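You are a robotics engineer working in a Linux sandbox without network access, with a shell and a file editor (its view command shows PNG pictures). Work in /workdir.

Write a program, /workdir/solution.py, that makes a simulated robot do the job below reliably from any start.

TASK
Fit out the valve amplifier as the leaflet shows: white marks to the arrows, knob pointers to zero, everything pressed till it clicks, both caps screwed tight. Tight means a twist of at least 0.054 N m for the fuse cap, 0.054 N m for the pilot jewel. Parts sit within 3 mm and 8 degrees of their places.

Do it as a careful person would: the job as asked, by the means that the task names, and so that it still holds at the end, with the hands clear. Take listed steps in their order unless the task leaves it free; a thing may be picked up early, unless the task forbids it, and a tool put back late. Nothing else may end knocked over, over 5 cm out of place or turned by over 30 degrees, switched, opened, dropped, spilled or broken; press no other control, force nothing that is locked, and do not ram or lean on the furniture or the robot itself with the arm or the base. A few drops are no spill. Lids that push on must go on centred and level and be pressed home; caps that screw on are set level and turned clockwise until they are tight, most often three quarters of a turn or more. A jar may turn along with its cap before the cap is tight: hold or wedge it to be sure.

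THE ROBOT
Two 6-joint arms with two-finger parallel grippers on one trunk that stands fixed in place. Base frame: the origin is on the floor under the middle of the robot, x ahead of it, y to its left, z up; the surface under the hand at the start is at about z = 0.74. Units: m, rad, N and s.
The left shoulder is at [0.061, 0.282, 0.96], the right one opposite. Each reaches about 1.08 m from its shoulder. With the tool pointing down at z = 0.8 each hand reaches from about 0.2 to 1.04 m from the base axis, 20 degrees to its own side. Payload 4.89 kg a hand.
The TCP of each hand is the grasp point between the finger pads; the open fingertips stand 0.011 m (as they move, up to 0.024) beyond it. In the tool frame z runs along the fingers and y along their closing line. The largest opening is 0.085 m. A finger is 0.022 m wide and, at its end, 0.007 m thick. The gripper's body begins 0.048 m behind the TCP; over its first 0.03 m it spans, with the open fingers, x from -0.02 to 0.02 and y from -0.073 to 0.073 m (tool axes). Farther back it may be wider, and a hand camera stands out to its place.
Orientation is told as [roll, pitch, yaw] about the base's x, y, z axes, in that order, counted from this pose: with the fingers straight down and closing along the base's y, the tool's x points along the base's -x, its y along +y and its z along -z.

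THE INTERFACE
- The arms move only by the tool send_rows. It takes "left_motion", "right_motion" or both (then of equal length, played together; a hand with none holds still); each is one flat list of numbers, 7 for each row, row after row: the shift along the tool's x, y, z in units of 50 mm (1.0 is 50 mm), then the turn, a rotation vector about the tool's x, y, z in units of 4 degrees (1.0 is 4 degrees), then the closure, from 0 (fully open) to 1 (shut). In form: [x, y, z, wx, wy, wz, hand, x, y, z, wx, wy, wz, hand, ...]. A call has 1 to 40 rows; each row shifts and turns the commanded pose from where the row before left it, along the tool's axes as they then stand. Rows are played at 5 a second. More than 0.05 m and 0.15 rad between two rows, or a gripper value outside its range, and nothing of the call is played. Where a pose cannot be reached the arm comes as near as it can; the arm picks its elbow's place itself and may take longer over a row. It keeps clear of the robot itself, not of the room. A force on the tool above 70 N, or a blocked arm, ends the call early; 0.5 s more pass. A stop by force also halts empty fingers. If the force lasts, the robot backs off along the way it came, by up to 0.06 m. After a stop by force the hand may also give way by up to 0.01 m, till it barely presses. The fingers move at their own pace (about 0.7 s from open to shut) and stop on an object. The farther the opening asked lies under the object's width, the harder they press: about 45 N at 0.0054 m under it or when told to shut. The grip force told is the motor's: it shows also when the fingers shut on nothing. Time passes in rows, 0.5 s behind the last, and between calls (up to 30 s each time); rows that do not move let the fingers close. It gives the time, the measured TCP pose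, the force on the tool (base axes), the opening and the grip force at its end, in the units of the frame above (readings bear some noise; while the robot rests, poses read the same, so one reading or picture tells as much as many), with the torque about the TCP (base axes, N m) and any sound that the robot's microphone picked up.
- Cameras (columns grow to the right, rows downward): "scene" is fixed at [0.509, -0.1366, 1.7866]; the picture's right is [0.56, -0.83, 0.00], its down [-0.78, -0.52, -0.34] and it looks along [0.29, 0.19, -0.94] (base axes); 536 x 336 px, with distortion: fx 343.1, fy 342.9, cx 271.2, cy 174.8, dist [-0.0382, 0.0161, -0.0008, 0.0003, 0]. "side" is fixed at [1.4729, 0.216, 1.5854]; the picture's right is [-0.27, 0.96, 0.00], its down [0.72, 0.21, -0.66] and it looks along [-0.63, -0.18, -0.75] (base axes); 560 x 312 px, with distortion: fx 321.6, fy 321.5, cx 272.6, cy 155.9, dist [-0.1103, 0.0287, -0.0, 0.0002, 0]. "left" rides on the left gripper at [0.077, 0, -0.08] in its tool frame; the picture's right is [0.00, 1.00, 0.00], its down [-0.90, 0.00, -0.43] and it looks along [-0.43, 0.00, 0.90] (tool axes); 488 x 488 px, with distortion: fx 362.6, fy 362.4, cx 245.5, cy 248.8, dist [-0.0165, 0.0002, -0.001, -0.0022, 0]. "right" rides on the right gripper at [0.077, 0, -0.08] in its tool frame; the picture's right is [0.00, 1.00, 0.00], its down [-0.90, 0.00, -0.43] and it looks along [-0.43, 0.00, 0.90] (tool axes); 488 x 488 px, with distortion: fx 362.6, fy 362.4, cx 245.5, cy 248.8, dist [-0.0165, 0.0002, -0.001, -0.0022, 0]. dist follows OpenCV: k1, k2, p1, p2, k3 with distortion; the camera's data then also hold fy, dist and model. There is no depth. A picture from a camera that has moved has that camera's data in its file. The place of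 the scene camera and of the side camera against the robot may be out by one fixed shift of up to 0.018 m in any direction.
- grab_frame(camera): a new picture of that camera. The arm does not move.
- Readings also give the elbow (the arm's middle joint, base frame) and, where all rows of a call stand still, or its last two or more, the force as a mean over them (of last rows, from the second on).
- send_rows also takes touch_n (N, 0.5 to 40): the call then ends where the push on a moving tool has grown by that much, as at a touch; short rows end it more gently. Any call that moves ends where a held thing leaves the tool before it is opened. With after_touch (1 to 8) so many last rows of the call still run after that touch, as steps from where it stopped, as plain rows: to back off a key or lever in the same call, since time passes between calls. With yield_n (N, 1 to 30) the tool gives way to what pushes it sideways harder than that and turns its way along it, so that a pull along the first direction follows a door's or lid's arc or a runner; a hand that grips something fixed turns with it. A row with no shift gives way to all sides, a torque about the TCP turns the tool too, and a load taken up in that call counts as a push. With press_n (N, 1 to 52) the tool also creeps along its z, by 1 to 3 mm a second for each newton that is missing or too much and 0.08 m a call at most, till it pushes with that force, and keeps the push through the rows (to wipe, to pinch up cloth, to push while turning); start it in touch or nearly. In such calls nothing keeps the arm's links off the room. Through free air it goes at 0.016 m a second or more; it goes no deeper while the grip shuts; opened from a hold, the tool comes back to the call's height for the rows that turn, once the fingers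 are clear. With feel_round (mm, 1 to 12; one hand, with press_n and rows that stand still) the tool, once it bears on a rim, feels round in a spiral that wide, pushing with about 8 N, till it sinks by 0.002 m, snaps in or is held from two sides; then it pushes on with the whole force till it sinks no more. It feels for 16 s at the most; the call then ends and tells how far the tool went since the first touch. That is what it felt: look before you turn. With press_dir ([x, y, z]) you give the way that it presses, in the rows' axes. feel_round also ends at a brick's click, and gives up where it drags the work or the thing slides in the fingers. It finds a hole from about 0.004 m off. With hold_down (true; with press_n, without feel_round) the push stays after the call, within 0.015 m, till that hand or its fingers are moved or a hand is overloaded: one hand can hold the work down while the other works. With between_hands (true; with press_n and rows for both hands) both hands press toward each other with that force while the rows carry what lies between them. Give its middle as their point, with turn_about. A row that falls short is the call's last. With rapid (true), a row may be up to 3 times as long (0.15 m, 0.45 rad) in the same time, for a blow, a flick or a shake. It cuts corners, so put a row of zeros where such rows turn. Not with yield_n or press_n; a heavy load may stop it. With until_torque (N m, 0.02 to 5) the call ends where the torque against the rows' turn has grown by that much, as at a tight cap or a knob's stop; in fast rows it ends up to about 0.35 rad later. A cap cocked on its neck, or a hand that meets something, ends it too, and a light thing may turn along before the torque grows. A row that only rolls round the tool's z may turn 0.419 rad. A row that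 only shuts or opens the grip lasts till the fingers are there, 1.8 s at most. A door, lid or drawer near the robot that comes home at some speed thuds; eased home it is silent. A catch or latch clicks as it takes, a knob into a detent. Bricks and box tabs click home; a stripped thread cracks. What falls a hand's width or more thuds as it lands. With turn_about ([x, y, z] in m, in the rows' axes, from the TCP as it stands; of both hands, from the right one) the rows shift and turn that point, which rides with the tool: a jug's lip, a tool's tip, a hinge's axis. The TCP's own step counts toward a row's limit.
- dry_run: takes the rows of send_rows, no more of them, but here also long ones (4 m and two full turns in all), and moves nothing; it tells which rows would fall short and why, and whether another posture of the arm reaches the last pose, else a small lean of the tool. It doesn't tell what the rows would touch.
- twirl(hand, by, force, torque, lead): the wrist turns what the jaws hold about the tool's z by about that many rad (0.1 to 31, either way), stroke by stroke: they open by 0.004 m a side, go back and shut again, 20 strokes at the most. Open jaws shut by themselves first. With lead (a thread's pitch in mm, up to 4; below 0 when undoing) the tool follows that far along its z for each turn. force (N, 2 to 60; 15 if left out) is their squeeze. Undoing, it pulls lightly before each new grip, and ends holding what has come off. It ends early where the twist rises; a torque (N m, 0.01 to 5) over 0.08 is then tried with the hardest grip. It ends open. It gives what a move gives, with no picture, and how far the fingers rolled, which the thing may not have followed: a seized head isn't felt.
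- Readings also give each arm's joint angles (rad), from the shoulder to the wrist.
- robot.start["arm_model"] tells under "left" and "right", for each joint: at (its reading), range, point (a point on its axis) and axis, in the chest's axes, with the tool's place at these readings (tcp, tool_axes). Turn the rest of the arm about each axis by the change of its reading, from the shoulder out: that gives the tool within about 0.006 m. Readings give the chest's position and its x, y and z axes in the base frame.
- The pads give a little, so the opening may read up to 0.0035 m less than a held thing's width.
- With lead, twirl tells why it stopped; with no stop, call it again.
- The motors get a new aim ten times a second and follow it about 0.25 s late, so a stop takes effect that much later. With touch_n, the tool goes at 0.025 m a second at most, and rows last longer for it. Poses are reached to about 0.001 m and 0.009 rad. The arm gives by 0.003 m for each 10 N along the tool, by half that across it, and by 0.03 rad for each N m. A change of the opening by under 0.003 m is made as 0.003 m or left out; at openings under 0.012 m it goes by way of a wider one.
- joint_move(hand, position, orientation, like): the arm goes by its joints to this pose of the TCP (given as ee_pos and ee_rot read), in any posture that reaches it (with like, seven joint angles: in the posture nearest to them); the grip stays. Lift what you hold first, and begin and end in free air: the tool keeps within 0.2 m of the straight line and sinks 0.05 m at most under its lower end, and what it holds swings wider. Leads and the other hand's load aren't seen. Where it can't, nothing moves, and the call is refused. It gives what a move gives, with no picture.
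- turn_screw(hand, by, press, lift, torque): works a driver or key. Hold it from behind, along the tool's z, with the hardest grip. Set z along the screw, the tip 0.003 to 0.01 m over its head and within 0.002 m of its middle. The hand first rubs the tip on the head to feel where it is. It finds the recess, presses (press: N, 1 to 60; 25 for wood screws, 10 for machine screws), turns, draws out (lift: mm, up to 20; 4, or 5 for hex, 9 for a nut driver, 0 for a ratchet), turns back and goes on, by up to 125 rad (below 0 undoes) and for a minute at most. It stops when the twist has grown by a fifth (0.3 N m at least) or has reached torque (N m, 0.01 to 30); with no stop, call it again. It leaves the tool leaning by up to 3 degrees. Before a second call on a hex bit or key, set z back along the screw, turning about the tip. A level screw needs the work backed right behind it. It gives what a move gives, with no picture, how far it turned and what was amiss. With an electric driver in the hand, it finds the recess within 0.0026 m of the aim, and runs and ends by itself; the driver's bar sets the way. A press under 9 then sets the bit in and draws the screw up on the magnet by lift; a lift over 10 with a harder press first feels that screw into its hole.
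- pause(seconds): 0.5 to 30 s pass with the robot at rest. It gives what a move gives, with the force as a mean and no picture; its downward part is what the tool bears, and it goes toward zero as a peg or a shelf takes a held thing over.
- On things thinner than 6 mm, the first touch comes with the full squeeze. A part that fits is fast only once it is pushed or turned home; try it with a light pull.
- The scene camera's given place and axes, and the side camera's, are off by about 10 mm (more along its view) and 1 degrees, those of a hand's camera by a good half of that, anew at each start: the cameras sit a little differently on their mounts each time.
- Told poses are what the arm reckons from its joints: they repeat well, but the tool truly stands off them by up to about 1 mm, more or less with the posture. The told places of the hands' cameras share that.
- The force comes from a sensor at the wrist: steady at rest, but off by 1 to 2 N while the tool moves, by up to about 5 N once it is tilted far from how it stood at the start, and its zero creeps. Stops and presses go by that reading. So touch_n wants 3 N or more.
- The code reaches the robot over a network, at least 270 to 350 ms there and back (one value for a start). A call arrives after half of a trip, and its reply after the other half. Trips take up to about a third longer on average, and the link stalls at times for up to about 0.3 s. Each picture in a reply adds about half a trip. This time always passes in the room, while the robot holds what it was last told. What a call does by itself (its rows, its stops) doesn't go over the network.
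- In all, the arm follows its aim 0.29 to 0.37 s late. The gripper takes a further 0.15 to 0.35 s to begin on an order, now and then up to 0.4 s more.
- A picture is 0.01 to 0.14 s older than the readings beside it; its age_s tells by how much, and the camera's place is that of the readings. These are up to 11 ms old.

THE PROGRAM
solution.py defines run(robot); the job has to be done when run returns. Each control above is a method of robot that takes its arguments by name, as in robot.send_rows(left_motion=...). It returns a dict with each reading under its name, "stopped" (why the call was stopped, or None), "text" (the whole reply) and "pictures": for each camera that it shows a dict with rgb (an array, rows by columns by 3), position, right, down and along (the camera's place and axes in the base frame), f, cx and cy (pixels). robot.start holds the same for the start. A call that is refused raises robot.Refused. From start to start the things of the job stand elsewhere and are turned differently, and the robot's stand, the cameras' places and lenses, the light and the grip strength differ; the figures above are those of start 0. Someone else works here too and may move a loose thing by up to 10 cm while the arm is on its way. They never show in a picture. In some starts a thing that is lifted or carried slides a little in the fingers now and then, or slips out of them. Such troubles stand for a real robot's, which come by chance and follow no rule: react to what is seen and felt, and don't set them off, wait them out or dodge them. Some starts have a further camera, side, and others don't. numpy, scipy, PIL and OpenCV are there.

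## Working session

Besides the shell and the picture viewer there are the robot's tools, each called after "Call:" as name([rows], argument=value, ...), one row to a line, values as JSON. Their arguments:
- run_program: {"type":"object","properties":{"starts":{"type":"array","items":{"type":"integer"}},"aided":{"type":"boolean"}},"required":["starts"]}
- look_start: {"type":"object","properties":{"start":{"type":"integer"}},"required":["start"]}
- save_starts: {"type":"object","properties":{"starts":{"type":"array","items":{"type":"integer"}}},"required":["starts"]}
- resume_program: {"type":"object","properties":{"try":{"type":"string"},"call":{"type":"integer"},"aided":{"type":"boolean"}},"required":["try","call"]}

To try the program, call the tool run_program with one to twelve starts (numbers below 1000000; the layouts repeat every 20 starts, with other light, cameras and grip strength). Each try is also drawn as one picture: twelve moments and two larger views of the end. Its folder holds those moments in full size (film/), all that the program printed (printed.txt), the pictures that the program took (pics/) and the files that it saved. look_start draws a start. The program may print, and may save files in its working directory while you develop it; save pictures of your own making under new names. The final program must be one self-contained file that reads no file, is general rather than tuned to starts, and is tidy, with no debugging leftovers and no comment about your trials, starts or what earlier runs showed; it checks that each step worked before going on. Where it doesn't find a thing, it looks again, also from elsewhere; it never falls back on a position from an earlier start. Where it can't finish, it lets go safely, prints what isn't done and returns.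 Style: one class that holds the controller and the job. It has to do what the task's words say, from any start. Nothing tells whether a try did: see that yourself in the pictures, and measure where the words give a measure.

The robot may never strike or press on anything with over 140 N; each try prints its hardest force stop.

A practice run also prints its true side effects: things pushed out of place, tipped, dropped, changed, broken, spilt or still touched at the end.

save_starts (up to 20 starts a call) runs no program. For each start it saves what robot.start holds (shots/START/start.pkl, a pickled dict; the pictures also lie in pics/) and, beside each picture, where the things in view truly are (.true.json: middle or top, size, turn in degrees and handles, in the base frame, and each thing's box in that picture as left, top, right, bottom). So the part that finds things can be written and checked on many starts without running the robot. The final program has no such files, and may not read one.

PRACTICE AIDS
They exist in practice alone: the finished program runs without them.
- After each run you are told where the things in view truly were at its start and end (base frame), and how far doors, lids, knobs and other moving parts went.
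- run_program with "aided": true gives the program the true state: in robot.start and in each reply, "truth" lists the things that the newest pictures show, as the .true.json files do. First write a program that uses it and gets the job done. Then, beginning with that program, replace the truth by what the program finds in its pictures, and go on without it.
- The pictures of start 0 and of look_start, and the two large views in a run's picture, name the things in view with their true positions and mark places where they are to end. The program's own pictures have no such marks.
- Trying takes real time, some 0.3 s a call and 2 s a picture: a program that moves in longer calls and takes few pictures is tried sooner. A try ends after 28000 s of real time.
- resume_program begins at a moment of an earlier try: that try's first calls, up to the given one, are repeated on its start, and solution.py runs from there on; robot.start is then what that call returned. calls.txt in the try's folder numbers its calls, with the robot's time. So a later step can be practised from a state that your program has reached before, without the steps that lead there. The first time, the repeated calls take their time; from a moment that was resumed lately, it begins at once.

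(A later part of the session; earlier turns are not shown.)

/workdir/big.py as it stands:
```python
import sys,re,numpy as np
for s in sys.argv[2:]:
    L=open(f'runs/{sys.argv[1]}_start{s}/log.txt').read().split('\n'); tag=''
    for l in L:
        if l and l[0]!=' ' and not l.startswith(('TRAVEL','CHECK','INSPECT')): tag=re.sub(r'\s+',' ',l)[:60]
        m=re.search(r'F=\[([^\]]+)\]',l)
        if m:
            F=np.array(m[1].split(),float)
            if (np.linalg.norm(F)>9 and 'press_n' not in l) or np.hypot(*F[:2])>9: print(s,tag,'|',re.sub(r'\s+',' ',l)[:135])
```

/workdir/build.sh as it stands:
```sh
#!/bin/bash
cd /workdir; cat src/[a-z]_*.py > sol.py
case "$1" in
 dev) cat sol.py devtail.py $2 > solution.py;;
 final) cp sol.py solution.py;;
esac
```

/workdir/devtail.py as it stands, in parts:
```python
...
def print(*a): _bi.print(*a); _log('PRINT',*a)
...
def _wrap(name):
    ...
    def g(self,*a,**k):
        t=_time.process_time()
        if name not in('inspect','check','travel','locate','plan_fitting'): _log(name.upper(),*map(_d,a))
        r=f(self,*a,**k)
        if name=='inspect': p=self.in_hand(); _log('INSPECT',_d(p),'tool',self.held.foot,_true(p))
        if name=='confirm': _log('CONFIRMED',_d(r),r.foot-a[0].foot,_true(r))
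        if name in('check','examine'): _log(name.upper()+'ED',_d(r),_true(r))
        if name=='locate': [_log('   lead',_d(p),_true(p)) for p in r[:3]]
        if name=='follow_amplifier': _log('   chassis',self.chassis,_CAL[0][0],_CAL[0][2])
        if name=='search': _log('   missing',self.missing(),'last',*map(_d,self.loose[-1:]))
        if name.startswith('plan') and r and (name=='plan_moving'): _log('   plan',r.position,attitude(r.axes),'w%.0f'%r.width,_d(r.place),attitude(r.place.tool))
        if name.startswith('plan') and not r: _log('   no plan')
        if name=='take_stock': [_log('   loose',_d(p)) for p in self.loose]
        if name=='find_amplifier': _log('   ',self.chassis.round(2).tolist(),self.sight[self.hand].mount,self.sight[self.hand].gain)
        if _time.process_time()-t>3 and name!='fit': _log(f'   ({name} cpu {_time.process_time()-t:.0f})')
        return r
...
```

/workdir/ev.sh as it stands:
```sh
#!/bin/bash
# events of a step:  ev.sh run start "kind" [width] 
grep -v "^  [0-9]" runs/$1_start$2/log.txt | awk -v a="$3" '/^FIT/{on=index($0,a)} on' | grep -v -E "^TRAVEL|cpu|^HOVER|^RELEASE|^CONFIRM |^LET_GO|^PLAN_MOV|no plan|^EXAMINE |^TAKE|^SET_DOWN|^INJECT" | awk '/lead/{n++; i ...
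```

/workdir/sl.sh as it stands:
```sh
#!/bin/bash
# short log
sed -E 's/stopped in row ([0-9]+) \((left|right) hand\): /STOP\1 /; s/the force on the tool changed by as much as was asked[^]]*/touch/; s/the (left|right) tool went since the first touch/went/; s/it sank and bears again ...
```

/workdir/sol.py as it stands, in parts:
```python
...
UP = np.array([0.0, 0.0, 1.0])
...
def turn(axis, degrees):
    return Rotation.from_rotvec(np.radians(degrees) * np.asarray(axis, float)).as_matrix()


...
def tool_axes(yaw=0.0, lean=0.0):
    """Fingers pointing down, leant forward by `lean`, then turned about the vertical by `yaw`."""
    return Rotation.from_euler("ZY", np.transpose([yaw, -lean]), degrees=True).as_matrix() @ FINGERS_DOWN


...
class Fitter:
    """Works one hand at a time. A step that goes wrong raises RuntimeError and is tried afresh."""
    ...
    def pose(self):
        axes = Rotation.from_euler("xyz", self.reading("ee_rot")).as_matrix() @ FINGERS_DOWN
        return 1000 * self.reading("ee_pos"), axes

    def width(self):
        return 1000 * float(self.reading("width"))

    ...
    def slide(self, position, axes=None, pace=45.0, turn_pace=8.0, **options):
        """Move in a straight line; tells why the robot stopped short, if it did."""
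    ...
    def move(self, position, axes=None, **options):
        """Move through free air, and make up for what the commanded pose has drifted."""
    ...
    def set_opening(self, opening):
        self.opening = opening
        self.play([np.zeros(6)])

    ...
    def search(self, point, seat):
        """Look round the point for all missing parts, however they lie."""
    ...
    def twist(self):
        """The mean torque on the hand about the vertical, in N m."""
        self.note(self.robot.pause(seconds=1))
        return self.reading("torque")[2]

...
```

Call:
run_program(starts=[200,201,202,203,204,205,206,207], aided=true)

```text
start 200: the program ran to its end; ended at 1227 s after 600 calls; force stops 0; side effects: none; picture: runs/021_start200/film.png
truly, at the start (base frame, m): mains fuse middle [0.758, 0.335, 0.765], turned -90.0 degrees; rectifier valve middle [0.925, 0.405, 0.802], turned -75.0 degrees; power valve middle [0.925, 0.265, 0.802], turned -75.0 degrees; power valve middle [0.925, 0.335, 0.802], turned -89.0 degrees; can capacitor middle [0.84, 0.265, 0.787], turned -101.0 degrees; can capacitor middle [0.84, 0.405, 0.787], turned -112.0 degrees; input transformer middle [0.84, 0.335, 0.78], turned -96.0 degrees; preamp valve middle [0.925, -0.225, 0.791], turned -95.0 degrees; preamp valve middle [0.925, -0.295, 0.791], turned -113.0 degrees; preamp valve middle [0.925, -0.365, 0.791], turned -113.0 degrees; valve shield middle [0.84, -0.225, 0.791], turned -90.0 degrees; valve shield middle [0.84, -0.295, 0.791], turned -90.0 degrees; valve shield middle [0.84, -0.365, 0.791], turned -90.0 degrees; pilot bulb middle [0.758, 0.265, 0.763], turned -90.0 degrees; fuse cap middle [0.69, 0.37, 0.762], turned -90.0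 degrees; pilot jewel middle [0.69, 0.3, 0.764], turned -90.0 degrees
truly, at the end (base frame, m): rectifier valve middle [0.917, 0.075, 0.848], turned -92.0 degrees; power valve middle [0.918, -0.05, 0.849], turned -91.0 degrees; power valve middle [0.917, 0.012, 0.849], turned -90.0 degrees; can capacitor middle [0.838, 0.11, 0.833], turned -90.0 degrees; can capacitor middle [0.838, 0.17, 0.833], turned -90.0 degrees; input transformer middle [0.837, -0.13, 0.827], turned -90.0 degrees; preamp valve middle [0.837, 0.05, 0.837], turned -89.0 degrees; preamp valve middle [0.838, -0.01, 0.837], turned -89.0 degrees; preamp valve middle [0.838, -0.07, 0.837], turned -89.0 degrees; valve shield middle [0.837, 0.05, 0.84], turned -90.0 degrees; valve shield middle [0.837, -0.01, 0.84], turned -90.0 degrees; valve shield middle [0.837, -0.07, 0.84], turned -90.0 degrees; fuse cap middle [0.769, 0.17, 0.821], turned -88.0 degrees; pilot jewel middle [0.769, 0.12, 0.817], turned -88.0 degrees; red pointer knob middle [0.769, 0.06, 0.81], turned -90.0 degrees; cream pointer knob middle [0.769, 0.0, 0.81], turned -90.0 degrees
The amplifier is fitted out.

start 201: the program ran to its end; ended at 1282 s after 630 calls; force stops 0; side effects: none; picture: runs/021_start201/film.png
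truly, at the start (base frame, m): mains fuse middle [0.758, 0.335, 0.765], turned -90.0 degrees; rectifier valve middle [0.925, 0.405, 0.802], turned -75.0 degrees; power valve middle [0.925, 0.265, 0.802], turned -75.0 degrees; power valve middle [0.925, 0.335, 0.802], turned -89.0 degrees; can capacitor middle [0.84, 0.265, 0.787], turned -101.0 degrees; can capacitor middle [0.84, 0.405, 0.787], turned -112.0 degrees; input transformer middle [0.84, 0.335, 0.78], turned -96.0 degrees; preamp valve middle [0.925, -0.225, 0.791], turned -95.0 degrees; preamp valve middle [0.925, -0.295, 0.791], turned -113.0 degrees; preamp valve middle [0.925, -0.365, 0.791], turned -113.0 degrees; valve shield middle [0.84, -0.225, 0.791], turned -90.0 degrees; valve shield middle [0.84, -0.295, 0.791], turned -90.0 degrees; valve shield middle [0.84, -0.365, 0.791], turned -90.0 degrees; pilot bulb middle [0.758, 0.265, 0.763], turned -90.0 degrees; fuse cap middle [0.69, 0.37, 0.762], turned -90.0 degrees; pilot jewel middle [0.69, 0.3, 0.764], turned -90.0 degrees
truly, at the end (base frame, m): rectifier valve middle [0.917, 0.075, 0.849], turned -90.0 degrees; power valve middle [0.917, -0.05, 0.848], turned -89.0 degrees; power valve middle [0.917, 0.012, 0.849], turned -89.0 degrees; can capacitor middle [0.837, 0.11, 0.833], turned -90.0 degrees; can capacitor middle [0.837, 0.17, 0.833], turned -90.0 degrees; input transformer middle [0.837, -0.13, 0.827], turned -90.0 degrees; preamp valve middle [0.838, 0.05, 0.837], turned -88.0 degrees; preamp valve middle [0.837, -0.01, 0.837], turned -90.0 degrees; preamp valve middle [0.837, -0.07, 0.837], turned -89.0 degrees; valve shield middle [0.837, 0.05, 0.84], turned -92.0 degrees; valve shield middle [0.837, -0.01, 0.84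], turned -90.0 degrees; valve shield middle [0.837, -0.07, 0.84], turned -91.0 degrees; fuse cap middle [0.769, 0.17, 0.821], turned -104.0 degrees; pilot jewel middle [0.769, 0.12, 0.817], turned -90.0 degrees; red pointer knob middle [0.769, 0.06, 0.81], turned -91.0 degrees; cream pointer knob middle [0.769, 0.0, 0.81], turned -90.0 degrees
The amplifier is fitted out.

start 202: the program ran to its end; ended at 1687 s after 806 calls; force stops 0; side effects: none; picture: runs/021_start202/film.png
truly, at the start (base frame, m): mains fuse middle [0.758, 0.335, 0.765], turned -90.0 degrees; rectifier valve middle [0.925, 0.405, 0.802], turned -75.0 degrees; power valve middle [0.925, 0.265, 0.802], turned -75.0 degrees; power valve middle [0.925, 0.335, 0.802], turned -89.0 degrees; can capacitor middle [0.84, 0.265, 0.787], turned -101.0 degrees; can capacitor middle [0.84, 0.405, 0.787], turned -112.0 degrees; input transformer middle [0.84, 0.335, 0.78], turned -96.0 degrees; preamp valve middle [0.925, -0.225, 0.791], turned -95.0 degrees; preamp valve middle [0.925, -0.295, 0.791], turned -113.0 degrees; preamp valve middle [0.925, -0.365, 0.791], turned -113.0 degrees; valve shield middle [0.84, -0.225, 0.791], turned -90.0 degrees; valve shield middle [0.84, -0.295, 0.791], turned -90.0 degrees; valve shield middle [0.84, -0.365, 0.791], turned -90.0 degrees; pilot bulb middle [0.758, 0.265, 0.763], turned -90.0 degrees; fuse cap middle [0.69, 0.37, 0.762], turned -90.0 degrees; pilot jewel middle [0.69, 0.3, 0.764], turned -90.0 degrees
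truly, at the end (base frame, m): rectifier valve middle [0.916, 0.075, 0.848], turned -91.0 degrees; power valve middle [0.917, -0.05, 0.848], turned -91.0 degrees; power valve middle [0.917, 0.012, 0.849], turned -89.0 degrees; can capacitor middle [0.837, 0.109, 0.834], turned -93.0 degrees; can capacitor middle [0.836, 0.169, 0.833], turned -91.0 degrees; input transformer middle [0.837, -0.131, 0.827], turned -91.0 degrees; preamp valve middle [0.837, 0.049, 0.837], turned -89.0 degrees; preamp valve middle [0.836, -0.011, 0.837], turned -89.0 degrees; preamp valve middle [0.838, -0.071, 0.837], turned -90.0 degrees; valve shield middle [0.837, 0.049, 0.84], turned -90.0 degrees; valve shield middle [0.837, -0.011, 0.84], turned -90.0 degrees; valve shield middle [0.837, -0.071, 0.84], turned -90.0 degrees; fuse cap middle [0.769, 0.169, 0.821], turned -89.0 degrees; pilot jewel middle [0.769, 0.119, 0.817], turned -90.0 degrees; red pointer knob middle [0.769, 0.059, 0.81], turned -91.0 degrees; cream pointer knob middle [0.769, -0.001, 0.81], turned -90.0 degrees
Setback: the can slipped out of the fingers.
Setback: the can slipped out of the fingers.
Setback: the fingers met something on their way to the can.
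The amplifier is fitted out.

start 203: the program ran to its end; ended at 1734 s after 790 calls; force stops 0; side effects: none; picture: runs/021_start203/film.png
truly, at the start (base frame, m): mains fuse middle [0.758, 0.335, 0.765], turned -90.0 degrees; rectifier valve middle [0.925, 0.405, 0.802], turned -75.0 degrees; power valve middle [0.925, 0.265, 0.802], turned -75.0 degrees; power valve middle [0.925, 0.335, 0.802], turned -89.0 degrees; can capacitor middle [0.84, 0.265, 0.787], turned -101.0 degrees; can capacitor middle [0.84, 0.405, 0.787], turned -112.0 degrees; input transformer middle [0.84, 0.335, 0.78], turned -96.0 degrees; preamp valve middle [0.925, -0.225, 0.791], turned -95.0 degrees; preamp valve middle [0.925, -0.295, 0.791], turned -113.0 degrees; preamp valve middle [0.925, -0.365, 0.791], turned -113.0 degrees; valve shield middle [0.84, -0.225, 0.791], turned -90.0 degrees; valve shield middle [0.84, -0.295, 0.791], turned -90.0 degrees; valve shield middle [0.84, -0.365, 0.791], turned -90.0 degrees; pilot bulb middle [0.758, 0.265, 0.763], turned -90.0 degrees; fuse cap middle [0.69, 0.37, 0.762], turned -90.0 degrees; pilot jewel middle [0.69, 0.3, 0.764], turned -90.0 degrees
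truly, at the end (base frame, m): rectifier valve middle [0.917, 0.075, 0.848], turned -90.0 degrees; power valve middle [0.917, -0.05, 0.848], turned -90.0 degrees; power valve middle [0.916, 0.012, 0.848], turned -90.0 degrees; can capacitor middle [0.837, 0.11, 0.833], turned -89.0 degrees; can capacitor middle [0.837, 0.17, 0.834], turned -86.0 degrees; input transformer middle [0.837, -0.13, 0.827], turned -88.0 degrees; preamp valve middle [0.838, 0.05, 0.837], turned -89.0 degrees; preamp valve middle [0.837, -0.01, 0.837], turned -89.0 degrees; preamp valve middle [0.837, -0.07, 0.837], turned -89.0 degrees; valve shield middle [0.837, 0.05, 0.84], turned -90.0 degrees; valve shield middle [0.837, -0.01, 0.84], turned -90.0 degrees; valve shield middle [0.837, -0.07, 0.84], turned -90.0 degrees; pilot bulb middle [0.769, 0.12, 0.812], turned -90.0 degrees; fuse cap middle [0.769, 0.17, 0.821], turned -90.0 degrees; pilot jewel middle [0.769, 0.12, 0.817], turned -90.0 degrees; red pointer knob middle [0.769, 0.06, 0.81], turned -91.0 degrees
Setback: the can slipped out of the fingers.
The amplifier is fitted out.

start 204: the program ran to its end; ended at 1256 s after 589 calls; force stops 0; side effects: none; picture: runs/021_start204/film.png
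truly, at the start (base frame, m): mains fuse middle [0.758, 0.335, 0.765], turned -90.0 degrees; rectifier valve middle [0.925, 0.405, 0.802], turned -75.0 degrees; power valve middle [0.925, 0.265, 0.802], turned -75.0 degrees; power valve middle [0.925, 0.335, 0.802], turned -89.0 degrees; can capacitor middle [0.84, 0.265, 0.787], turned -101.0 degrees; can capacitor middle [0.84, 0.405, 0.787], turned -112.0 degrees; input transformer middle [0.84, 0.335, 0.78], turned -96.0 degrees; preamp valve middle [0.925, -0.225, 0.791], turned -95.0 degrees; preamp valve middle [0.925, -0.295, 0.791], turned -113.0 degrees; preamp valve middle [0.925, -0.365, 0.791], turned -113.0 degrees; valve shield middle [0.84, -0.225, 0.791], turned -90.0 degrees; valve shield middle [0.84, -0.295, 0.791], turned -90.0 degrees; valve shield middle [0.84, -0.365, 0.791], turned -90.0 degrees; pilot bulb middle [0.758, 0.265, 0.763], turned -90.0 degrees; fuse cap middle [0.69, 0.37, 0.762], turned -90.0 degrees; pilot jewel middle [0.69, 0.3, 0.764], turned -90.0 degrees
truly, at the end (base frame, m): rectifier valve middle [0.917, 0.075, 0.848], turned -89.0 degrees; power valve middle [0.917, -0.05, 0.849], turned -89.0 degrees; power valve middle [0.917, 0.012, 0.848], turned -90.0 degrees; can capacitor middle [0.837, 0.11, 0.833], turned -90.0 degrees; can capacitor middle [0.837, 0.17, 0.833], turned -88.0 degrees; input transformer middle [0.837, -0.13, 0.827], turned -88.0 degrees; preamp valve middle [0.838, 0.05, 0.837], turned -87.0 degrees; preamp valve middle [0.838, -0.01, 0.837], turned -92.0 degrees; preamp valve middle [0.837, -0.07, 0.837], turned -90.0 degrees; valve shield middle [0.837, 0.05, 0.84], turned -92.0 degrees; valve shield middle [0.837, -0.01, 0.84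], turned -90.0 degrees; valve shield middle [0.837, -0.07, 0.84], turned -90.0 degrees; fuse cap middle [0.769, 0.17, 0.821], turned -90.0 degrees; pilot jewel middle [0.769, 0.12, 0.817], turned -90.0 degrees; red pointer knob middle [0.769, 0.06, 0.81], turned -90.0 degrees; cream pointer knob middle [0.769, 0.0, 0.81], turned -91.0 degrees
The amplifier is fitted out.

start 205: the program ran to its end; ended at 1290 s after 606 calls; force stops 0; side effects: none; picture: runs/021_start205/film.png
truly, at the start (base frame, m): mains fuse middle [0.758, 0.335, 0.765], turned -90.0 degrees; rectifier valve middle [0.925, 0.405, 0.802], turned -75.0 degrees; power valve middle [0.925, 0.265, 0.802], turned -75.0 degrees; power valve middle [0.925, 0.335, 0.802], turned -89.0 degrees; can capacitor middle [0.84, 0.265, 0.787], turned -101.0 degrees; can capacitor middle [0.84, 0.405, 0.787], turned -112.0 degrees; input transformer middle [0.84, 0.335, 0.78], turned -96.0 degrees; preamp valve middle [0.925, -0.225, 0.791], turned -95.0 degrees; preamp valve middle [0.925, -0.295, 0.791], turned -113.0 degrees; preamp valve middle [0.925, -0.365, 0.791], turned -113.0 degrees; valve shield middle [0.84, -0.225, 0.791], turned -90.0 degrees; valve shield middle [0.84, -0.295, 0.791], turned -90.0 degrees; valve shield middle [0.84, -0.365, 0.791], turned -90.0 degrees; pilot bulb middle [0.758, 0.265, 0.763], turned -90.0 degrees; fuse cap middle [0.69, 0.37, 0.762], turned -90.0 degrees; pilot jewel middle [0.69, 0.3, 0.764], turned -90.0 degrees
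truly, at the end (base frame, m): rectifier valve middle [0.917, 0.075, 0.849], turned -90.0 degrees; power valve middle [0.917, -0.05, 0.849], turned -89.0 degrees; power valve middle [0.917, 0.012, 0.849], turned -90.0 degrees; can capacitor middle [0.837, 0.11, 0.834], turned -89.0 degrees; can capacitor middle [0.837, 0.17, 0.833], turned -89.0 degrees; input transformer middle [0.837, -0.13, 0.827], turned -88.0 degrees; preamp valve middle [0.837, 0.05, 0.837], turned -90.0 degrees; preamp valve middle [0.837, -0.01, 0.838], turned -90.0 degrees; preamp valve middle [0.837, -0.07, 0.837], turned -91.0 degrees; valve shield middle [0.837, 0.05, 0.84], turned -90.0 degrees; valve shield middle [0.837, -0.01, 0.84], turned -90.0 degrees; valve shield middle [0.837, -0.07, 0.84], turned -91.0 degrees; fuse cap middle [0.769, 0.17, 0.821], turned -90.0 degrees; pilot jewel middle [0.769, 0.12, 0.817], turned -90.0 degrees; red pointer knob middle [0.769, 0.06, 0.81], turned -90.0 degrees; cream pointer knob middle [0.769, 0.0, 0.81], turned -91.0 degrees
The amplifier is fitted out.

start 206: the program ran to its end; ended at 1329 s after 620 calls; force stops 0; side effects: none; picture: runs/021_start206/film.png
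truly, at the start (base frame, m): mains fuse middle [0.758, 0.335, 0.765], turned -90.0 degrees; rectifier valve middle [0.925, 0.405, 0.802], turned -75.0 degrees; power valve middle [0.925, 0.265, 0.802], turned -75.0 degrees; power valve middle [0.925, 0.335, 0.802], turned -89.0 degrees; can capacitor middle [0.84, 0.265, 0.787], turned -101.0 degrees; can capacitor middle [0.84, 0.405, 0.787], turned -112.0 degrees; input transformer middle [0.84, 0.335, 0.78], turned -96.0 degrees; preamp valve middle [0.925, -0.225, 0.791], turned -95.0 degrees; preamp valve middle [0.925, -0.295, 0.791], turned -113.0 degrees; preamp valve middle [0.925, -0.365, 0.791], turned -113.0 degrees; valve shield middle [0.84, -0.225, 0.791], turned -90.0 degrees; valve shield middle [0.84, -0.295, 0.791], turned -90.0 degrees; valve shield middle [0.84, -0.365, 0.791], turned -90.0 degrees; pilot bulb middle [0.758, 0.265, 0.763], turned -90.0 degrees; fuse cap middle [0.69, 0.37, 0.762], turned -90.0 degrees; pilot jewel middle [0.69, 0.3, 0.764], turned -90.0 degrees
truly, at the end (base frame, m): rectifier valve middle [0.917, 0.074, 0.848], turned -92.0 degrees; power valve middle [0.918, -0.05, 0.849], turned -88.0 degrees; power valve middle [0.917, 0.011, 0.849], turned -92.0 degrees; can capacitor middle [0.837, 0.109, 0.833], turned -91.0 degrees; can capacitor middle [0.837, 0.169, 0.833], turned -92.0 degrees; input transformer middle [0.837, -0.131, 0.827], turned -92.0 degrees; preamp valve middle [0.838, 0.05, 0.837], turned -89.0 degrees; preamp valve middle [0.838, -0.011, 0.837], turned -89.0 degrees; preamp valve middle [0.838, -0.07, 0.837], turned -89.0 degrees; valve shield middle [0.837, 0.049, 0.84], turned -90.0 degrees; valve shield middle [0.837, -0.011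, 0.84], turned -91.0 degrees; valve shield middle [0.837, -0.071, 0.84], turned -91.0 degrees; fuse cap middle [0.769, 0.17, 0.821], turned -90.0 degrees; pilot jewel middle [0.769, 0.12, 0.817], turned -90.0 degrees; red pointer knob middle [0.769, 0.06, 0.81], turned -90.0 degrees; cream pointer knob middle [0.769, 0.0, 0.81], turned -90.0 degrees
The amplifier is fitted out.

start 207: the program ran to its end; ended at 1277 s after 631 calls; force stops 0; side effects: none; picture: runs/021_start207/film.png
truly, at the start (base frame, m): mains fuse middle [0.758, 0.335, 0.765], turned -90.0 degrees; rectifier valve middle [0.925, 0.405, 0.802], turned -75.0 degrees; power valve middle [0.925, 0.265, 0.802], turned -75.0 degrees; power valve middle [0.925, 0.335, 0.802], turned -89.0 degrees; can capacitor middle [0.84, 0.265, 0.787], turned -101.0 degrees; can capacitor middle [0.84, 0.405, 0.787], turned -112.0 degrees; input transformer middle [0.84, 0.335, 0.78], turned -96.0 degrees; preamp valve middle [0.925, -0.225, 0.791], turned -95.0 degrees; preamp valve middle [0.925, -0.295, 0.791], turned -113.0 degrees; preamp valve middle [0.925, -0.365, 0.791], turned -113.0 degrees; valve shield middle [0.84, -0.225, 0.791], turned -90.0 degrees; valve shield middle [0.84, -0.295, 0.791], turned -90.0 degrees; valve shield middle [0.84, -0.365, 0.791], turned -90.0 degrees; pilot bulb middle [0.758, 0.265, 0.763], turned -90.0 degrees; fuse cap middle [0.69, 0.37, 0.762], turned -90.0 degrees; pilot jewel middle [0.69, 0.3, 0.764], turned -90.0 degrees
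truly, at the end (base frame, m): rectifier valve middle [0.918, 0.075, 0.849], turned -90.0 degrees; power valve middle [0.918, -0.05, 0.849], turned -90.0 degrees; power valve middle [0.917, 0.012, 0.848], turned -90.0 degrees; can capacitor middle [0.837, 0.11, 0.833], turned -91.0 degrees; can capacitor middle [0.837, 0.17, 0.833], turned -90.0 degrees; input transformer middle [0.837, -0.13, 0.827], turned -91.0 degrees; preamp valve middle [0.838, 0.05, 0.837], turned -89.0 degrees; preamp valve middle [0.838, -0.01, 0.837], turned -87.0 degrees; preamp valve middle [0.837, -0.07, 0.837], turned -90.0 degrees; valve shield middle [0.837, 0.05, 0.84], turned -93.0 degrees; valve shield middle [0.837, -0.01, 0.84], turned -91.0 degrees; valve shield middle [0.837, -0.07, 0.84], turned -90.0 degrees; fuse cap middle [0.769, 0.17, 0.821], turned -88.0 degrees; pilot jewel middle [0.769, 0.12, 0.817], turned -105.0 degrees; red pointer knob middle [0.769, 0.06, 0.81], turned -91.0 degrees; cream pointer knob middle [0.769, 0.0, 0.81], turned -90.0 degrees
The amplifier is fitted out.
```

```bash
cd /workdir; cat > chk.py <<'E'
# summary of dev runs: chk.py run starts...
import sys,re,numpy as np,collections
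for s in sys.argv[2:]:
    L=open(f'runs/{sys.argv[1]}_start{s}/log.txt').read().split('\n')
    marks=[];tz=[];heard=collections.Counter();T=None;closer=0;stock=False
    for l in L:
        if l.startswith('TAKE_STOCK'): stock=True
        if l.startswith('FIT'): stock=False
        if stock and ' look ' in l: closer+=1
        if l.startswith('CONFIRMED'):
            m=re.search(r'<([a-z ]+) .* m(\S+) s.*TRUE .* mark (\S+) tilt (\d+)',l)
            if m and m[2]!='-': marks.append(round((float(m[3])-(150 if 'knob' in m[1] else 180)+180)%360-180))
        if l.startswith('TIGHTEN'): T=[]; tz.append(T)
        elif T is not None and 'Tz=' in l and not l.startswith('CONF'):
            if 'pause' in l: T.append(float(re.search(r'Tz=(\S+)',l)[1]))
        elif l.startswith('CONFIRM'): T=None
        for h in re.findall(r"heard[^'\"]*",l): heard[re.sub(r'[\d.]+','',h)[6:40]]+=1
    print(s,'marks',marks,'tz',[(len(t),round(t[-1]-t[0],2)) for t in tz],'closer',closer,dict(heard),[l for l in L if l.startswith('cpu')])
E
python chk.py 021 200 201 202 203 204 205 206 207; python big.py 021 200 201 202 203 204 205 206 207 | cut -c1-210 | head -20; grep -h "loose <fuse \[" runs/021*/log.txt | cut -c10-90
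```

```text
200 marks [-1, 0, -2, 0, 0, 0, 1, 1, 1, 0, 0, 0, 0] tz [(2, 0.11), (2, 0.11)] closer 6 {' snap': 17} ['cpu 82.739869945 MB 481']
201 marks [1, 1, 0, 0, 0, 0, 2, 0, 0, -1, 0, 0, 0] tz [(3, 0.24), (5, 0.25)] closer 6 {' snap': 17} ['cpu 82.099960665 MB 476']
202 marks [-1, 1, -1, -1, -3, -1, 1, 1, 0, -1, 0, 0, 0] tz [(3, 0.16), (2, 0.11)] closer 6 {' snap': 17} ['cpu 171.129080642 MB 477']
203 marks [0, 0, 0, 2, 1, 4, 1, 1, 0, -1, -1, -1, 2] tz [(3, 0.18), (2, 0.19)] closer 12 {' snap': 17} ['cpu 176.4697906 MB 506']
204 marks [1, 0, 1, 2, 0, 2, 2, -2, 0, 0, -1, -1, -1] tz [(3, 0.12), (3, 0.14)] closer 0 {' snap': 17} ['cpu 81.061703894 MB 427']
205 marks [1, 0, 0, 2, 1, 1, 0, -1, -1, 0, 0, 0, 2] tz [(3, 0.27), (2, 0.11)] closer 6 {' snap': 17} ['cpu 81.604398307 MB 474']
206 marks [2, -2, -2, -2, -1, -2, 1, 0, 0, 0, 0, 0, 0] tz [(3, 0.27), (3, 0.16)] closer 12 {' snap': 17} ['cpu 83.696590255 MB 494']
207 marks [0, 0, 0, -1, -1, 0, 0, 2, 0, -1, 0, 0, 0] tz [(7, 0.26), (2, 0.13)] closer 6 {' snap': 17} ['cpu 81.977793739 MB 479']
202 TAKE <can [882.1 255. 767.2] ax[ 7.5 99.6 -4.3] m-0.2 s0.32> |  265 t=531 l send_1 p=[884.8 295.2 788.5] r=[-0.3 49.4 85.4] F=[-4.1 0.1 8.1] Tz=0.29 w=33.9 
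<fuse [758.3 335.5 749.5] ax[  0.   0. 100.] m- s0.25>
<fuse [757.3 334.5 747.6] ax[  0.   0. 100.] m- s0.24>
<fuse [757.5 334.  748.6] ax[  0.   0. 100.] m- s0.26>
<fuse [759.  335.8 749.1] ax[  0.   0. 100.] m- s0.25>
<fuse [759.  335.2 749.3] ax[  0.   0. 100.] m- s0.20>
<fuse [758.8 335.8 748.1] ax[  0.   0. 100.] m- s0.23>
<fuse [757.8 333.  748.9] ax[  0.   0. 100.] m- s0.22>
<fuse [758.1 334.1 748.1] ax[  0.   0. 100.] m- s0.28>
```

```bash
cd /workdir; awk '/^FIT jewel/{on=1} /^FIT fuse cap/{on=0} on' runs/021_start207/log.txt | grep -A40 -m1 twirl | grep -v "send_1[01] " | sed 's/  */ /g; s/{.*}//' | cut -c1-200 | tail -22; ./ev.sh 021 202 "FIT can" 130 | head -50
```

```text
 475 t=950 l twirl0  p=[769.7 120.3 829.2] r=[-0.1 -0.2 31.9] F=[0.2 0.1 0.2] Tz=0.03 w=32.6 ['fingers rolled: 0.017', 'strokes: 2', 'stopped: the twist at the wrist rose to the torque asked for']
TIGHTEN [769.8 119.5 829.2] [[-0.7 -0.7 0. ] [-0.7 0.7 0. ] [ 0. 0. -1. ]]
 476 t=952 l send_2 p=[769.6 118.8 829.3] r=[-0.1 -0.2 42.3] F=[0.9 0.3 0.2] Tz=0.03 w=32.6 
 477 t=953 l pause0  p=[769.7 118.8 829.4] r=[-0.1 -0.2 42.2] F=[0.7 0.1 0.2] Tz=0.03 w=32.6 
 478 t=955 l send_1 p=[768.8 119.8 829.3] r=[ 0.1 -0.2 42.2] F=[-1.5 2. 1. ] Tz=0.02 w=22.4 
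 479 t=957 l send_5 p=[768.8 119.8 829.3] r=[ 0.1 -0.2 38.7] F=[-2.2 1.9 0. ] Tz=0.1 w=22.4 
 480 t=959 l pause0  p=[768.8 119.8 829.2] r=[ 0.1 -0.2 38.7] F=[-1.9 1.8 -0.1] Tz=0.09 w=22.4 
 481 t=961 l send_5 p=[768.9 119.9 829.1] r=[ 0.1 0.1 34.5] F=[-2.3 2.1 0.9] Tz=0.1 w=22.4 
 482 t=962 l pause0  p=[768.9 119.9 829.1] r=[ 0. 0.2 34.3] F=[-2.8 2.4 0.5] Tz=0.04 w=22.4 
 483 t=964 l send_4 p=[768.8 119.9 829.1] r=[ 0. 0.1 30.6] F=[-1.8 1.7 0.7] Tz=0.17 w=22.4 
 484 t=966 l pause0  p=[768.8 119.8 829.1] r=[ 0.1 0.2 30.3] F=[-1.4 1.4 1.2] Tz=0.04 w=22.4 
 485 t=968 l send_5 p=[769.1 119.9 829.2] r=[ 0.1 0.2 26.7] F=[-1.1 2.3 1.4] Tz=0.12 w=22.1 
 486 t=970 l pause0  p=[769.1 119.9 829.2] r=[ 0.1 0.2 26.5] F=[-1.5 2.8 1. ] Tz=0.01 w=22.1 
 487 t=972 l send_5 p=[769.3 120. 829.3] r=[ 0. 0.2 22.5] F=[-2. 2. 0.4] Tz=0.16 w=21.8 
 488 t=973 l pause0  p=[769.3 120. 829.3] r=[ 0. 0.2 22.3] F=[-1.6 1.8 0.7] Tz=0.06 w=21.8 
 489 t=975 l send_5 p=[769.5 119.8 829.2] r=[ 0. 0.2 19. ] F=[0.5 0.3 0.5] Tz=0.39 w=21.8 
 490 t=977 l pause0  p=[769.5 119.8 829.2] r=[ 0.1 0.2 18.9] F=[ 0.5 -0.2 0.4] Tz=0.29 w=21.8 
 491 t=979 l send_1 p=[769.5 119.7 829.2] r=[ 0.1 0.1 18.4] F=[0.4 0. 0.2] Tz=0.03 w=32.6 
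 492 t=980 l send_3 p=[769.4 120.1 864.3] r=[ 0.1 0.1 18.4] F=[ 0.6 0. -0.5] Tz=0.01 w=32.6 
CONFIRM <jewel [769.4 119. 800.8] ax[ 0. 0. 100.] m- s0.00>
 493 look left
CONFIRMED <jewel [770.4 119.4 800.9] ax[ -0.8 -1.5 100. ] m- s0.22> [1. 0.4 0.1] TRUE pilot jew d[-1.3 0.8 0.8] mark 165.0 tilt 0
FIT can (0, 90) 13.5
CHK <can [839.5 263.8 764.7] ax[0 0 100] m169.8 s0.36> T[0.5 1.2 -0.4] m169.0 tilt 0
CHK <can [840 263.9 764.6] ax[0 0 100] m170.1 s0.41> T[0 1.1 -0.4] m169.0 tilt 0
!!: the can slipped out of the fingers.
FOLLOW_AMPLIFIER
 chassis [836.5 18.8 797.1 0.1] [836.5 18.6 796.7 -0.2] 51
FIT can (0, 90) 13.5
SEARCH [817 349.7 778.3]
 lead <can [881.7 254.6 770.4] ax[9.1 99.1 -9.5] m- s0.27> T[0.2 0.9 -2.2] m-94.0 tilt 90
EXD <can [882.1 255 767.2] ax[7.5 99.6 -4.3] m-0.2 s0.35> T[0.2 0.3 -0.2] m-94.0 tilt 90
 missing [] last <can [882.1 255 767.2] ax[7.5 99.6 -4.3] m-0.2 s0.32>
 plan [884.9 294.5 785.5] [-49 3.4 85.5] w34 <can [839.1 263.9 764.8] ax[0 0 100] m- s0.32> [-14.1 -41 -19 ]
CHK <can [881.8 254.6 767.1] ax[7.5 99.6 -4.3] m-0.1 s0.35> T[0.5 0.7 -0.1] m-94.0 tilt 90
CHK <can [882 255 766.9] ax[7.5 99.6 -4.3] m-0.1 s0.31> T[0.3 0.3 0.1] m-94.0 tilt 90
!!: the can slipped out of the fingers.
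FOLLOW_AMPLIFIER
 chassis [836.5 18.8 797.1 0.1] [836.4 18.6 797.1 -0.2] 51
FIT can (0, 90) 13.5
SEARCH [817 349.7 778.3]
 lead <can [837.4 262.8 784.1] ax[5.6 99.4 -9.5] m- s0.29> T[0.4 1.6 0 ] m-92.0 tilt 90
EXD <can [837.3 263.2 782.6] ax[5.3 99.8 -2.7] m165.8 s0.37> T[0.5 1.1 0 ] m-92.0 tilt 90
 missing [] last <can [837.3 263.2 782.6] ax[5.3 99.8 -2.7] m165.8 s0.34>
 plan [839.7 315.1 796 ] [-46.2 1.5 86.5] w34 <can [839.1 263.9 764.8] ax[0 0 100] m- s0.34> [4.9 -45.1 6.2]
CHK <can [837.3 263.2 782.3] ax[5.3 99.8 -2.7] m166.2 s0.36> T[0.5 1.1 0.3] m-92.0 tilt 90
!!: the fingers met something on their way to the can.
FOLLOW_AMPLIFIER
 chassis [836.5 18.8 797.1 0.1] [836.4 18.6 797.4 -0.2] 51
FIT can (0, 90) 13.5
SEARCH [817 349.7 778.3]
 lead <can [837.7 263.9 780.7] ax[2 99.7 7.2] m- s0.30> T[0.8 0.5 -0.3] m-92.0 tilt 90
EXD <can [837.9 263.3 781.6] ax[3.5 99.9 1.1] m-177.8 s0.37> T[0.3 1 0.1] m-92.0 tilt 90
 missing [] last <can [837.9 263.3 781.6] ax[3.5 99.9 1.1] m-177.8 s0.34>
 plan [839.8 294.3 798.3] [-40.6 3.8 89.1] w34 <can [839.1 263.9 764.8] ax[0 0 100] m- s0.34> [8.4 -47.9 9.9]
CHK <can [837.8 263.3 781.5] ax[3.5 99.9 1.1] m-178.1 s0.40> T[0.4 0.9 0.3] m-92.0 tilt 90
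CHK <can [837.9 263.5 781.2] ax[3.5 99.9 1.1] m-178.1 s0.32> T[0.3 0.8 0.6] m-92.0 tilt 90
INSPECT <can [838.9 263.5 785.9] ax[-0 0 100] m177.7 s0.37> tool [11.8 -0.7 32.2] T[0.1 0.5 -0.7] m179.0 tilt 1
 lead <can [837.9 263.7 764.6] ax[0.4 -0.6 100 ] m- s0.49> T[1 0.5 -0.4] m179.0 tilt 0
EXD <can [838 263.4 764.7] ax[0 0 100] m178.4 s0.50> T[1 0.6 -0.4] m179.0 tilt 0
CHK <can [838.2 263.4 764.6] ax[0 0 100] m178.3 s0.36> T[0.8 0.6 -0.3] m179.0 tilt 0
CHK <can [838.4 263.6 764.8] ax[0 0 100] m179.4 s0.43> T[0.6 0.4 -0.6] m179.0 tilt 0
INSPECT <can [836.6 108 830.9] ax[-0.1 -0.5 100 ] m-177.1 s0.24> tool [14.8 -0.4 53.5] T[0.4 0.1 -0.7] m-180.0 tilt 0
CONFIRMED <can [836.7 108.1 810.8] ax[0.5 0.2 100 ] m176.6 s0.31> [0.4 -0.7 0.3] T[0.1 0.9 0.4] m177.0 tilt 1
FIT can (0, 150) 13.5
CHK <can [839.9 403.5 764.2] ax[0 0 100] m156.7 s0.41> T[0.1 1.5 0.1] m158.0 tilt 0
CHK <can [840.3 403.4 764.5] ax[0 0 100] m157.7 s0.42> T[-0.3 1.6 -0.2] m158.0 tilt 0
INSPECT <can [836.4 168.4 831 ] ax[0.2 0 100 ] m-178.0 s0.24> tool [13.6 -0.6 54 ] T[-0.4 0.6 0.2] m-179.0 tilt 0
CONFIRMED <can [836.1 168.6 810.7] ax[-0.7 1 100 ] m178.6 s0.31> [-0.2 -0.3 0.2] T[0 1.2 -0.5] m179.0 tilt 0
```

```bash
cd /workdir; awk '/^FIT jewel/{on=1} /^FIT fuse cap/{on=0} on' runs/021_start207/log.txt | grep twirl | sed 's/  */ /g; s/{.*}//' | cut -c1-170; cat sol.py > solution.py; cat >> solution.py <<'E'

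def run(robot):
    F=Fitter(robot); F.hand='left'; F.aim=F.pose(); F.opening=F.width()
    def say(t):
        tz=[F.twist() for _ in range(2)]
        y=[(t['yaw'],t['centre'][2]) for t in robot.grab_frame(camera='left')['truth'] if 'jewel' in t['name']]
        print(t,round(np.degrees(F.reply['left_ee_rot'][2])),round(F.width(),1),tz0,*map(float,tz),y,*heard)
    tz0=None; heard=[]
    say('open'); F.move(F.aim[0],tool_axes(42)); say('open'); op=F.opening; F.set_opening(0); say('shut')
    for i in range(14):
        F.slide(F.aim[0], turn(UP, -4) @ F.aim[1], turn_pace=1); tz0=F.reply['left_torque'][2]
        heard=[l for l in F.reply['text'].split('\n') if l.startswith('heard')]; say('')
    F.set_opening(op); say('open')
E
```

```text
 457 t=845 l twirl0  p=[769.3 119.5 831.6] r=[ 0. 0.1 -42. ] F=[-0.3 0. 0.3] Tz=0.05 w=32.6 ['fingers rolled: 0.733', 'strokes: 1']
 459 t=856 l twirl0  p=[769.4 119.4 831.1] r=[ 0.1 0.3 -41.5] F=[0.4 0. 0.4] Tz=0.02 w=34.3 ['fingers rolled: 1.466', 'strokes: 2']
 461 t=867 l twirl0  p=[768.9 120. 830.9] r=[ -0.1 0.1 -42.3] F=[0.2 0.2 0.6] Tz=0.05 w=34.3 ['fingers rolled: 1.466', 'strokes: 2']
 463 t=879 l twirl0  p=[768.8 119.8 830.5] r=[ -0.2 -0.5 -41.8] F=[ 0.5 -0.2 0.9] Tz=0.03 w=32.6 ['fingers rolled: 1.466', 'strokes: 2']
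 465 t=890 l twirl0  p=[769.4 119.2 830.2] r=[ 0.2 0.3 -41.8] F=[0.3 0.4 0.4] Tz=0.03 w=34.3 ['fingers rolled: 1.466', 'strokes: 2']
 467 t=901 l twirl0  p=[768.7 119.8 830.5] r=[ 0.1 0.1 -41.8] F=[0.3 0.2 0.2] Tz=0.03 w=34.3 ['fingers rolled: 1.466', 'strokes: 2']
 469 t=912 l twirl0  p=[769.3 119.6 829.8] r=[ -0.1 0.2 -41.8] F=[0.5 0.4 0.4] Tz=0.03 w=32.6 ['fingers rolled: 1.466', 'strokes: 2']
 471 t=923 l twirl0  p=[768.8 120. 829.9] r=[ -0.1 -0.1 -42.3] F=[0.5 0.1 0.3] Tz=0.02 w=34.3 ['fingers rolled: 1.466', 'strokes: 2']
 473 t=934 l twirl0  p=[768.9 119.5 829.3] r=[ 0.1 -0.1 -41.8] F=[0. 0.4 0.3] Tz=0.04 w=34.3 ['fingers rolled: 1.466', 'strokes: 2']
 475 t=950 l twirl0  p=[769.7 120.3 829.2] r=[-0.1 -0.2 31.9] F=[0.2 0.1 0.2] Tz=0.03 w=32.6 ['fingers rolled: 0.017', 'strokes: 2', 'stopped: the twist at the wrist rose
```

Call:
resume_program(try="021_start207", call=475, aided=true)

```text
start 207: the program ran to its end; ended at 1053 s after 71 calls; force stops 0; side effects: none; picture: runs/022_start207/film.png
truly, at the start (base frame, m): mains fuse middle [0.758, 0.335, 0.765], turned -90.0 degrees; rectifier valve middle [0.925, 0.405, 0.802], turned -75.0 degrees; power valve middle [0.925, 0.265, 0.802], turned -75.0 degrees; power valve middle [0.925, 0.335, 0.802], turned -89.0 degrees; can capacitor middle [0.84, 0.265, 0.787], turned -101.0 degrees; can capacitor middle [0.84, 0.405, 0.787], turned -112.0 degrees; input transformer middle [0.84, 0.335, 0.78], turned -96.0 degrees; preamp valve middle [0.925, -0.225, 0.791], turned -95.0 degrees; preamp valve middle [0.925, -0.295, 0.791], turned -113.0 degrees; preamp valve middle [0.925, -0.365, 0.791], turned -113.0 degrees; valve shield middle [0.84, -0.225, 0.791], turned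 -90.0 degrees; valve shield middle [0.84, -0.295, 0.791], turned -90.0 degrees; valve shield middle [0.84, -0.365, 0.791], turned -90.0 degrees; pilot bulb middle [0.758, 0.265, 0.763], turned -90.0 degrees; fuse cap middle [0.69, 0.37, 0.762], turned -90.0 degrees; pilot jewel middle [0.69, 0.3, 0.764], turned -90.0 degrees
truly, at the end (base frame, m): mains fuse middle [0.769, 0.17, 0.813], turned -90.0 degrees; rectifier valve middle [0.917, 0.075, 0.849], turned -90.0 degrees; power valve middle [0.917, -0.05, 0.849], turned -90.0 degrees; power valve middle [0.916, 0.012, 0.848], turned -90.0 degrees; can capacitor middle [0.837, 0.11, 0.833], turned -91.0 degrees; can capacitor middle [0.837, 0.17, 0.833], turned -90.0 degrees; input transformer middle [0.837, -0.13, 0.827], turned -91.0 degrees; preamp valve middle [0.838, 0.05, 0.837], turned -89.0 degrees; preamp valve middle [0.837, -0.01, 0.837], turned -87.0 degrees; preamp valve middle [0.837, -0.07, 0.837], turned -90.0 degrees; valve shield middle [0.837, 0.05, 0.84], turned -93.0 degrees; valve shield middle [0.837, -0.01, 0.84], turned -91.0 degrees; valve shield middle [0.837, -0.07, 0.84], turned -90.0 degrees; fuse cap middle [0.69, 0.37, 0.762], turned -90.0 degrees; pilot jewel middle [0.769, 0.12, 0.817], turned -105.0 degrees; red pointer knob middle [0.76, -0.365, 0.759], turned -65.0 degrees
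open 32 32.6 None 0.03 0.03 [(-97.0, 0.817)]
open 42 32.6 None 0.04 0.03 [(-97.0, 0.817)]
shut 42 22.4 None 0.04 0.03 [(-97.0, 0.817)]
 38 22.4 0.11 0.08 0.08 [(-100.0, 0.817)]
 34 22.4 0.13 0.12 0.12 [(-104.0, 0.817)]
 30 22.4 0.18 0.09 0.08 [(-105.0, 0.817)]
 26 22.1 0.08 0.04 -0.05 [(-104.0, 0.817)]
 22 21.8 0.18 0.09 0.08 [(-105.0, 0.817)]
 19 21.8 0.39 0.31 0.27 [(-105.0, 0.817)]
 15 22.1 0.42 0.33 0.34 [(-105.0, 0.817)]
 11 22.4 0.4 0.29 0.29 [(-105.0, 0.817)]
 7 22.4 0.33 0.24 0.24 [(-105.0, 0.817)]
 3 22.4 0.27 0.16 0.14 [(-105.0, 0.817)]
 -2 22.4 0.15 0.09 0.08 [(-105.0, 0.817)]
 -6 22.4 0.16 0.08 0.07 [(-105.0, 0.817)]
 -10 22.1 0.1 -0.04 -0.04 [(-104.0, 0.817)]
 -14 21.8 0.17 0.08 0.02 [(-105.0, 0.817)]
open -14 32.3 0.17 0.03 0.04 [(-105.0, 0.817)]
```

```bash
cd /workdir; ./build.sh; cat ff.py fake2.py; OMP_NUM_THREADS=1 timeout 500 python fake2.py "(16,33)"
```

```text
from rv import *
import sys,time
def load(i):
    d=pickle.load(open(f'fall/{i}.pkl','rb'))
    for v in d.views: v.image=np.float32(v.image); v.free=np.float32(v.free); v.maps={}; v.stale=None
    st=pickle.load(open('shots/1/start.pkl','rb'))
    F=Fitter(Record(start=st)); F.hand=d.hand; F.sight={h:Record(chassis=d.chassis) for h in HANDS}
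    F.loose=[Record(kind=k,foot=np.array(f,float),axis=UP,sunk=HANDLING[k].sunk,mark=None) for k,*f in TRUE]
    F.stands=[moved(p,foot=p.foot+(0,0,d.chassis[2]-797.6)) for p in F.loose]
    for stand in F.stands:
        way = HANDLING[stand.kind]; x, y, _ = (stand.foot - F.chassis[:3]) @ turn(UP, F.chassis[3])
        if half := 22 if way.level else 14 if way.sunk else 0: F.racks.append((x - half, x + half, y - 35, y + 35, way.level + way.sunk - PANEL_HEIGHT))
    F.loose=d.loose; F.fitted=d.fitted; d.F=F
    return d
from ff import *
G=pickle.load(open('fall/G.pkl','rb'))
for i in eval(sys.argv[1]):
    if i not in G: continue
    d=load(i); F=d.F; t=time.time(); p=moved(G[i],sunk=0,mark=None); F.loose=F.loose+[p]
    if p.axis[2]>0.99: p.axis=UP
    step=next(s for s in STEPS if s[0]==p.kind); seat=Record(kind=p.kind,foot=on_panel(F.chassis,(*step[1],step[2])),axis=UP,sunk=0,mark=heading(180.) if p.kind in MARKS else None)
    out=[]
    for k in range(4):
        F.hand=F.hand_for(middle_of(p))
        if F.plan_fitting(p,seat): out.append('FIT'); break
        r=F.plan_moving(p,seat,k)
        if not r: F.hand='left' if F.hand=='right' else 'right'; r=F.plan_moving(p,seat,k); out.append('other')
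        if not r: out.append('NONE'); break
        held=carried(moved(p,mark=(-seat.mark if abs(p.axis[2])>.7 else -UP) if p.mark is None and seat.mark is not None else p.mark),r.axes.T,-r.position@r.axes)
        assert np.linalg.norm(r.place.tool@held.axis-r.place.axis)<0.05
        F.loose=[q for q in F.loose if q is not p]; p=moved(r.place,mark=None if held.mark is None else r.place.tool@held.mark); F.loose.append(p)
        out.append(f"{np.int32(attitude(r.axes))}>{np.int32(attitude(r.place.tool))}{'U' if p.axis[2]>.9 else 'L'}w{r.width:.0f}".replace('  ',' '))
    print(i,p.kind[:7],d.truth['tilt'],np.int32(middle_of(G[i])),*out,'%.0fs'%(time.time()-t),flush=True)
16 preamp  95 [ 871 -135  811] other NONE 27s
33 preamp  93 [ 810 -184  763] other NONE 15s
```

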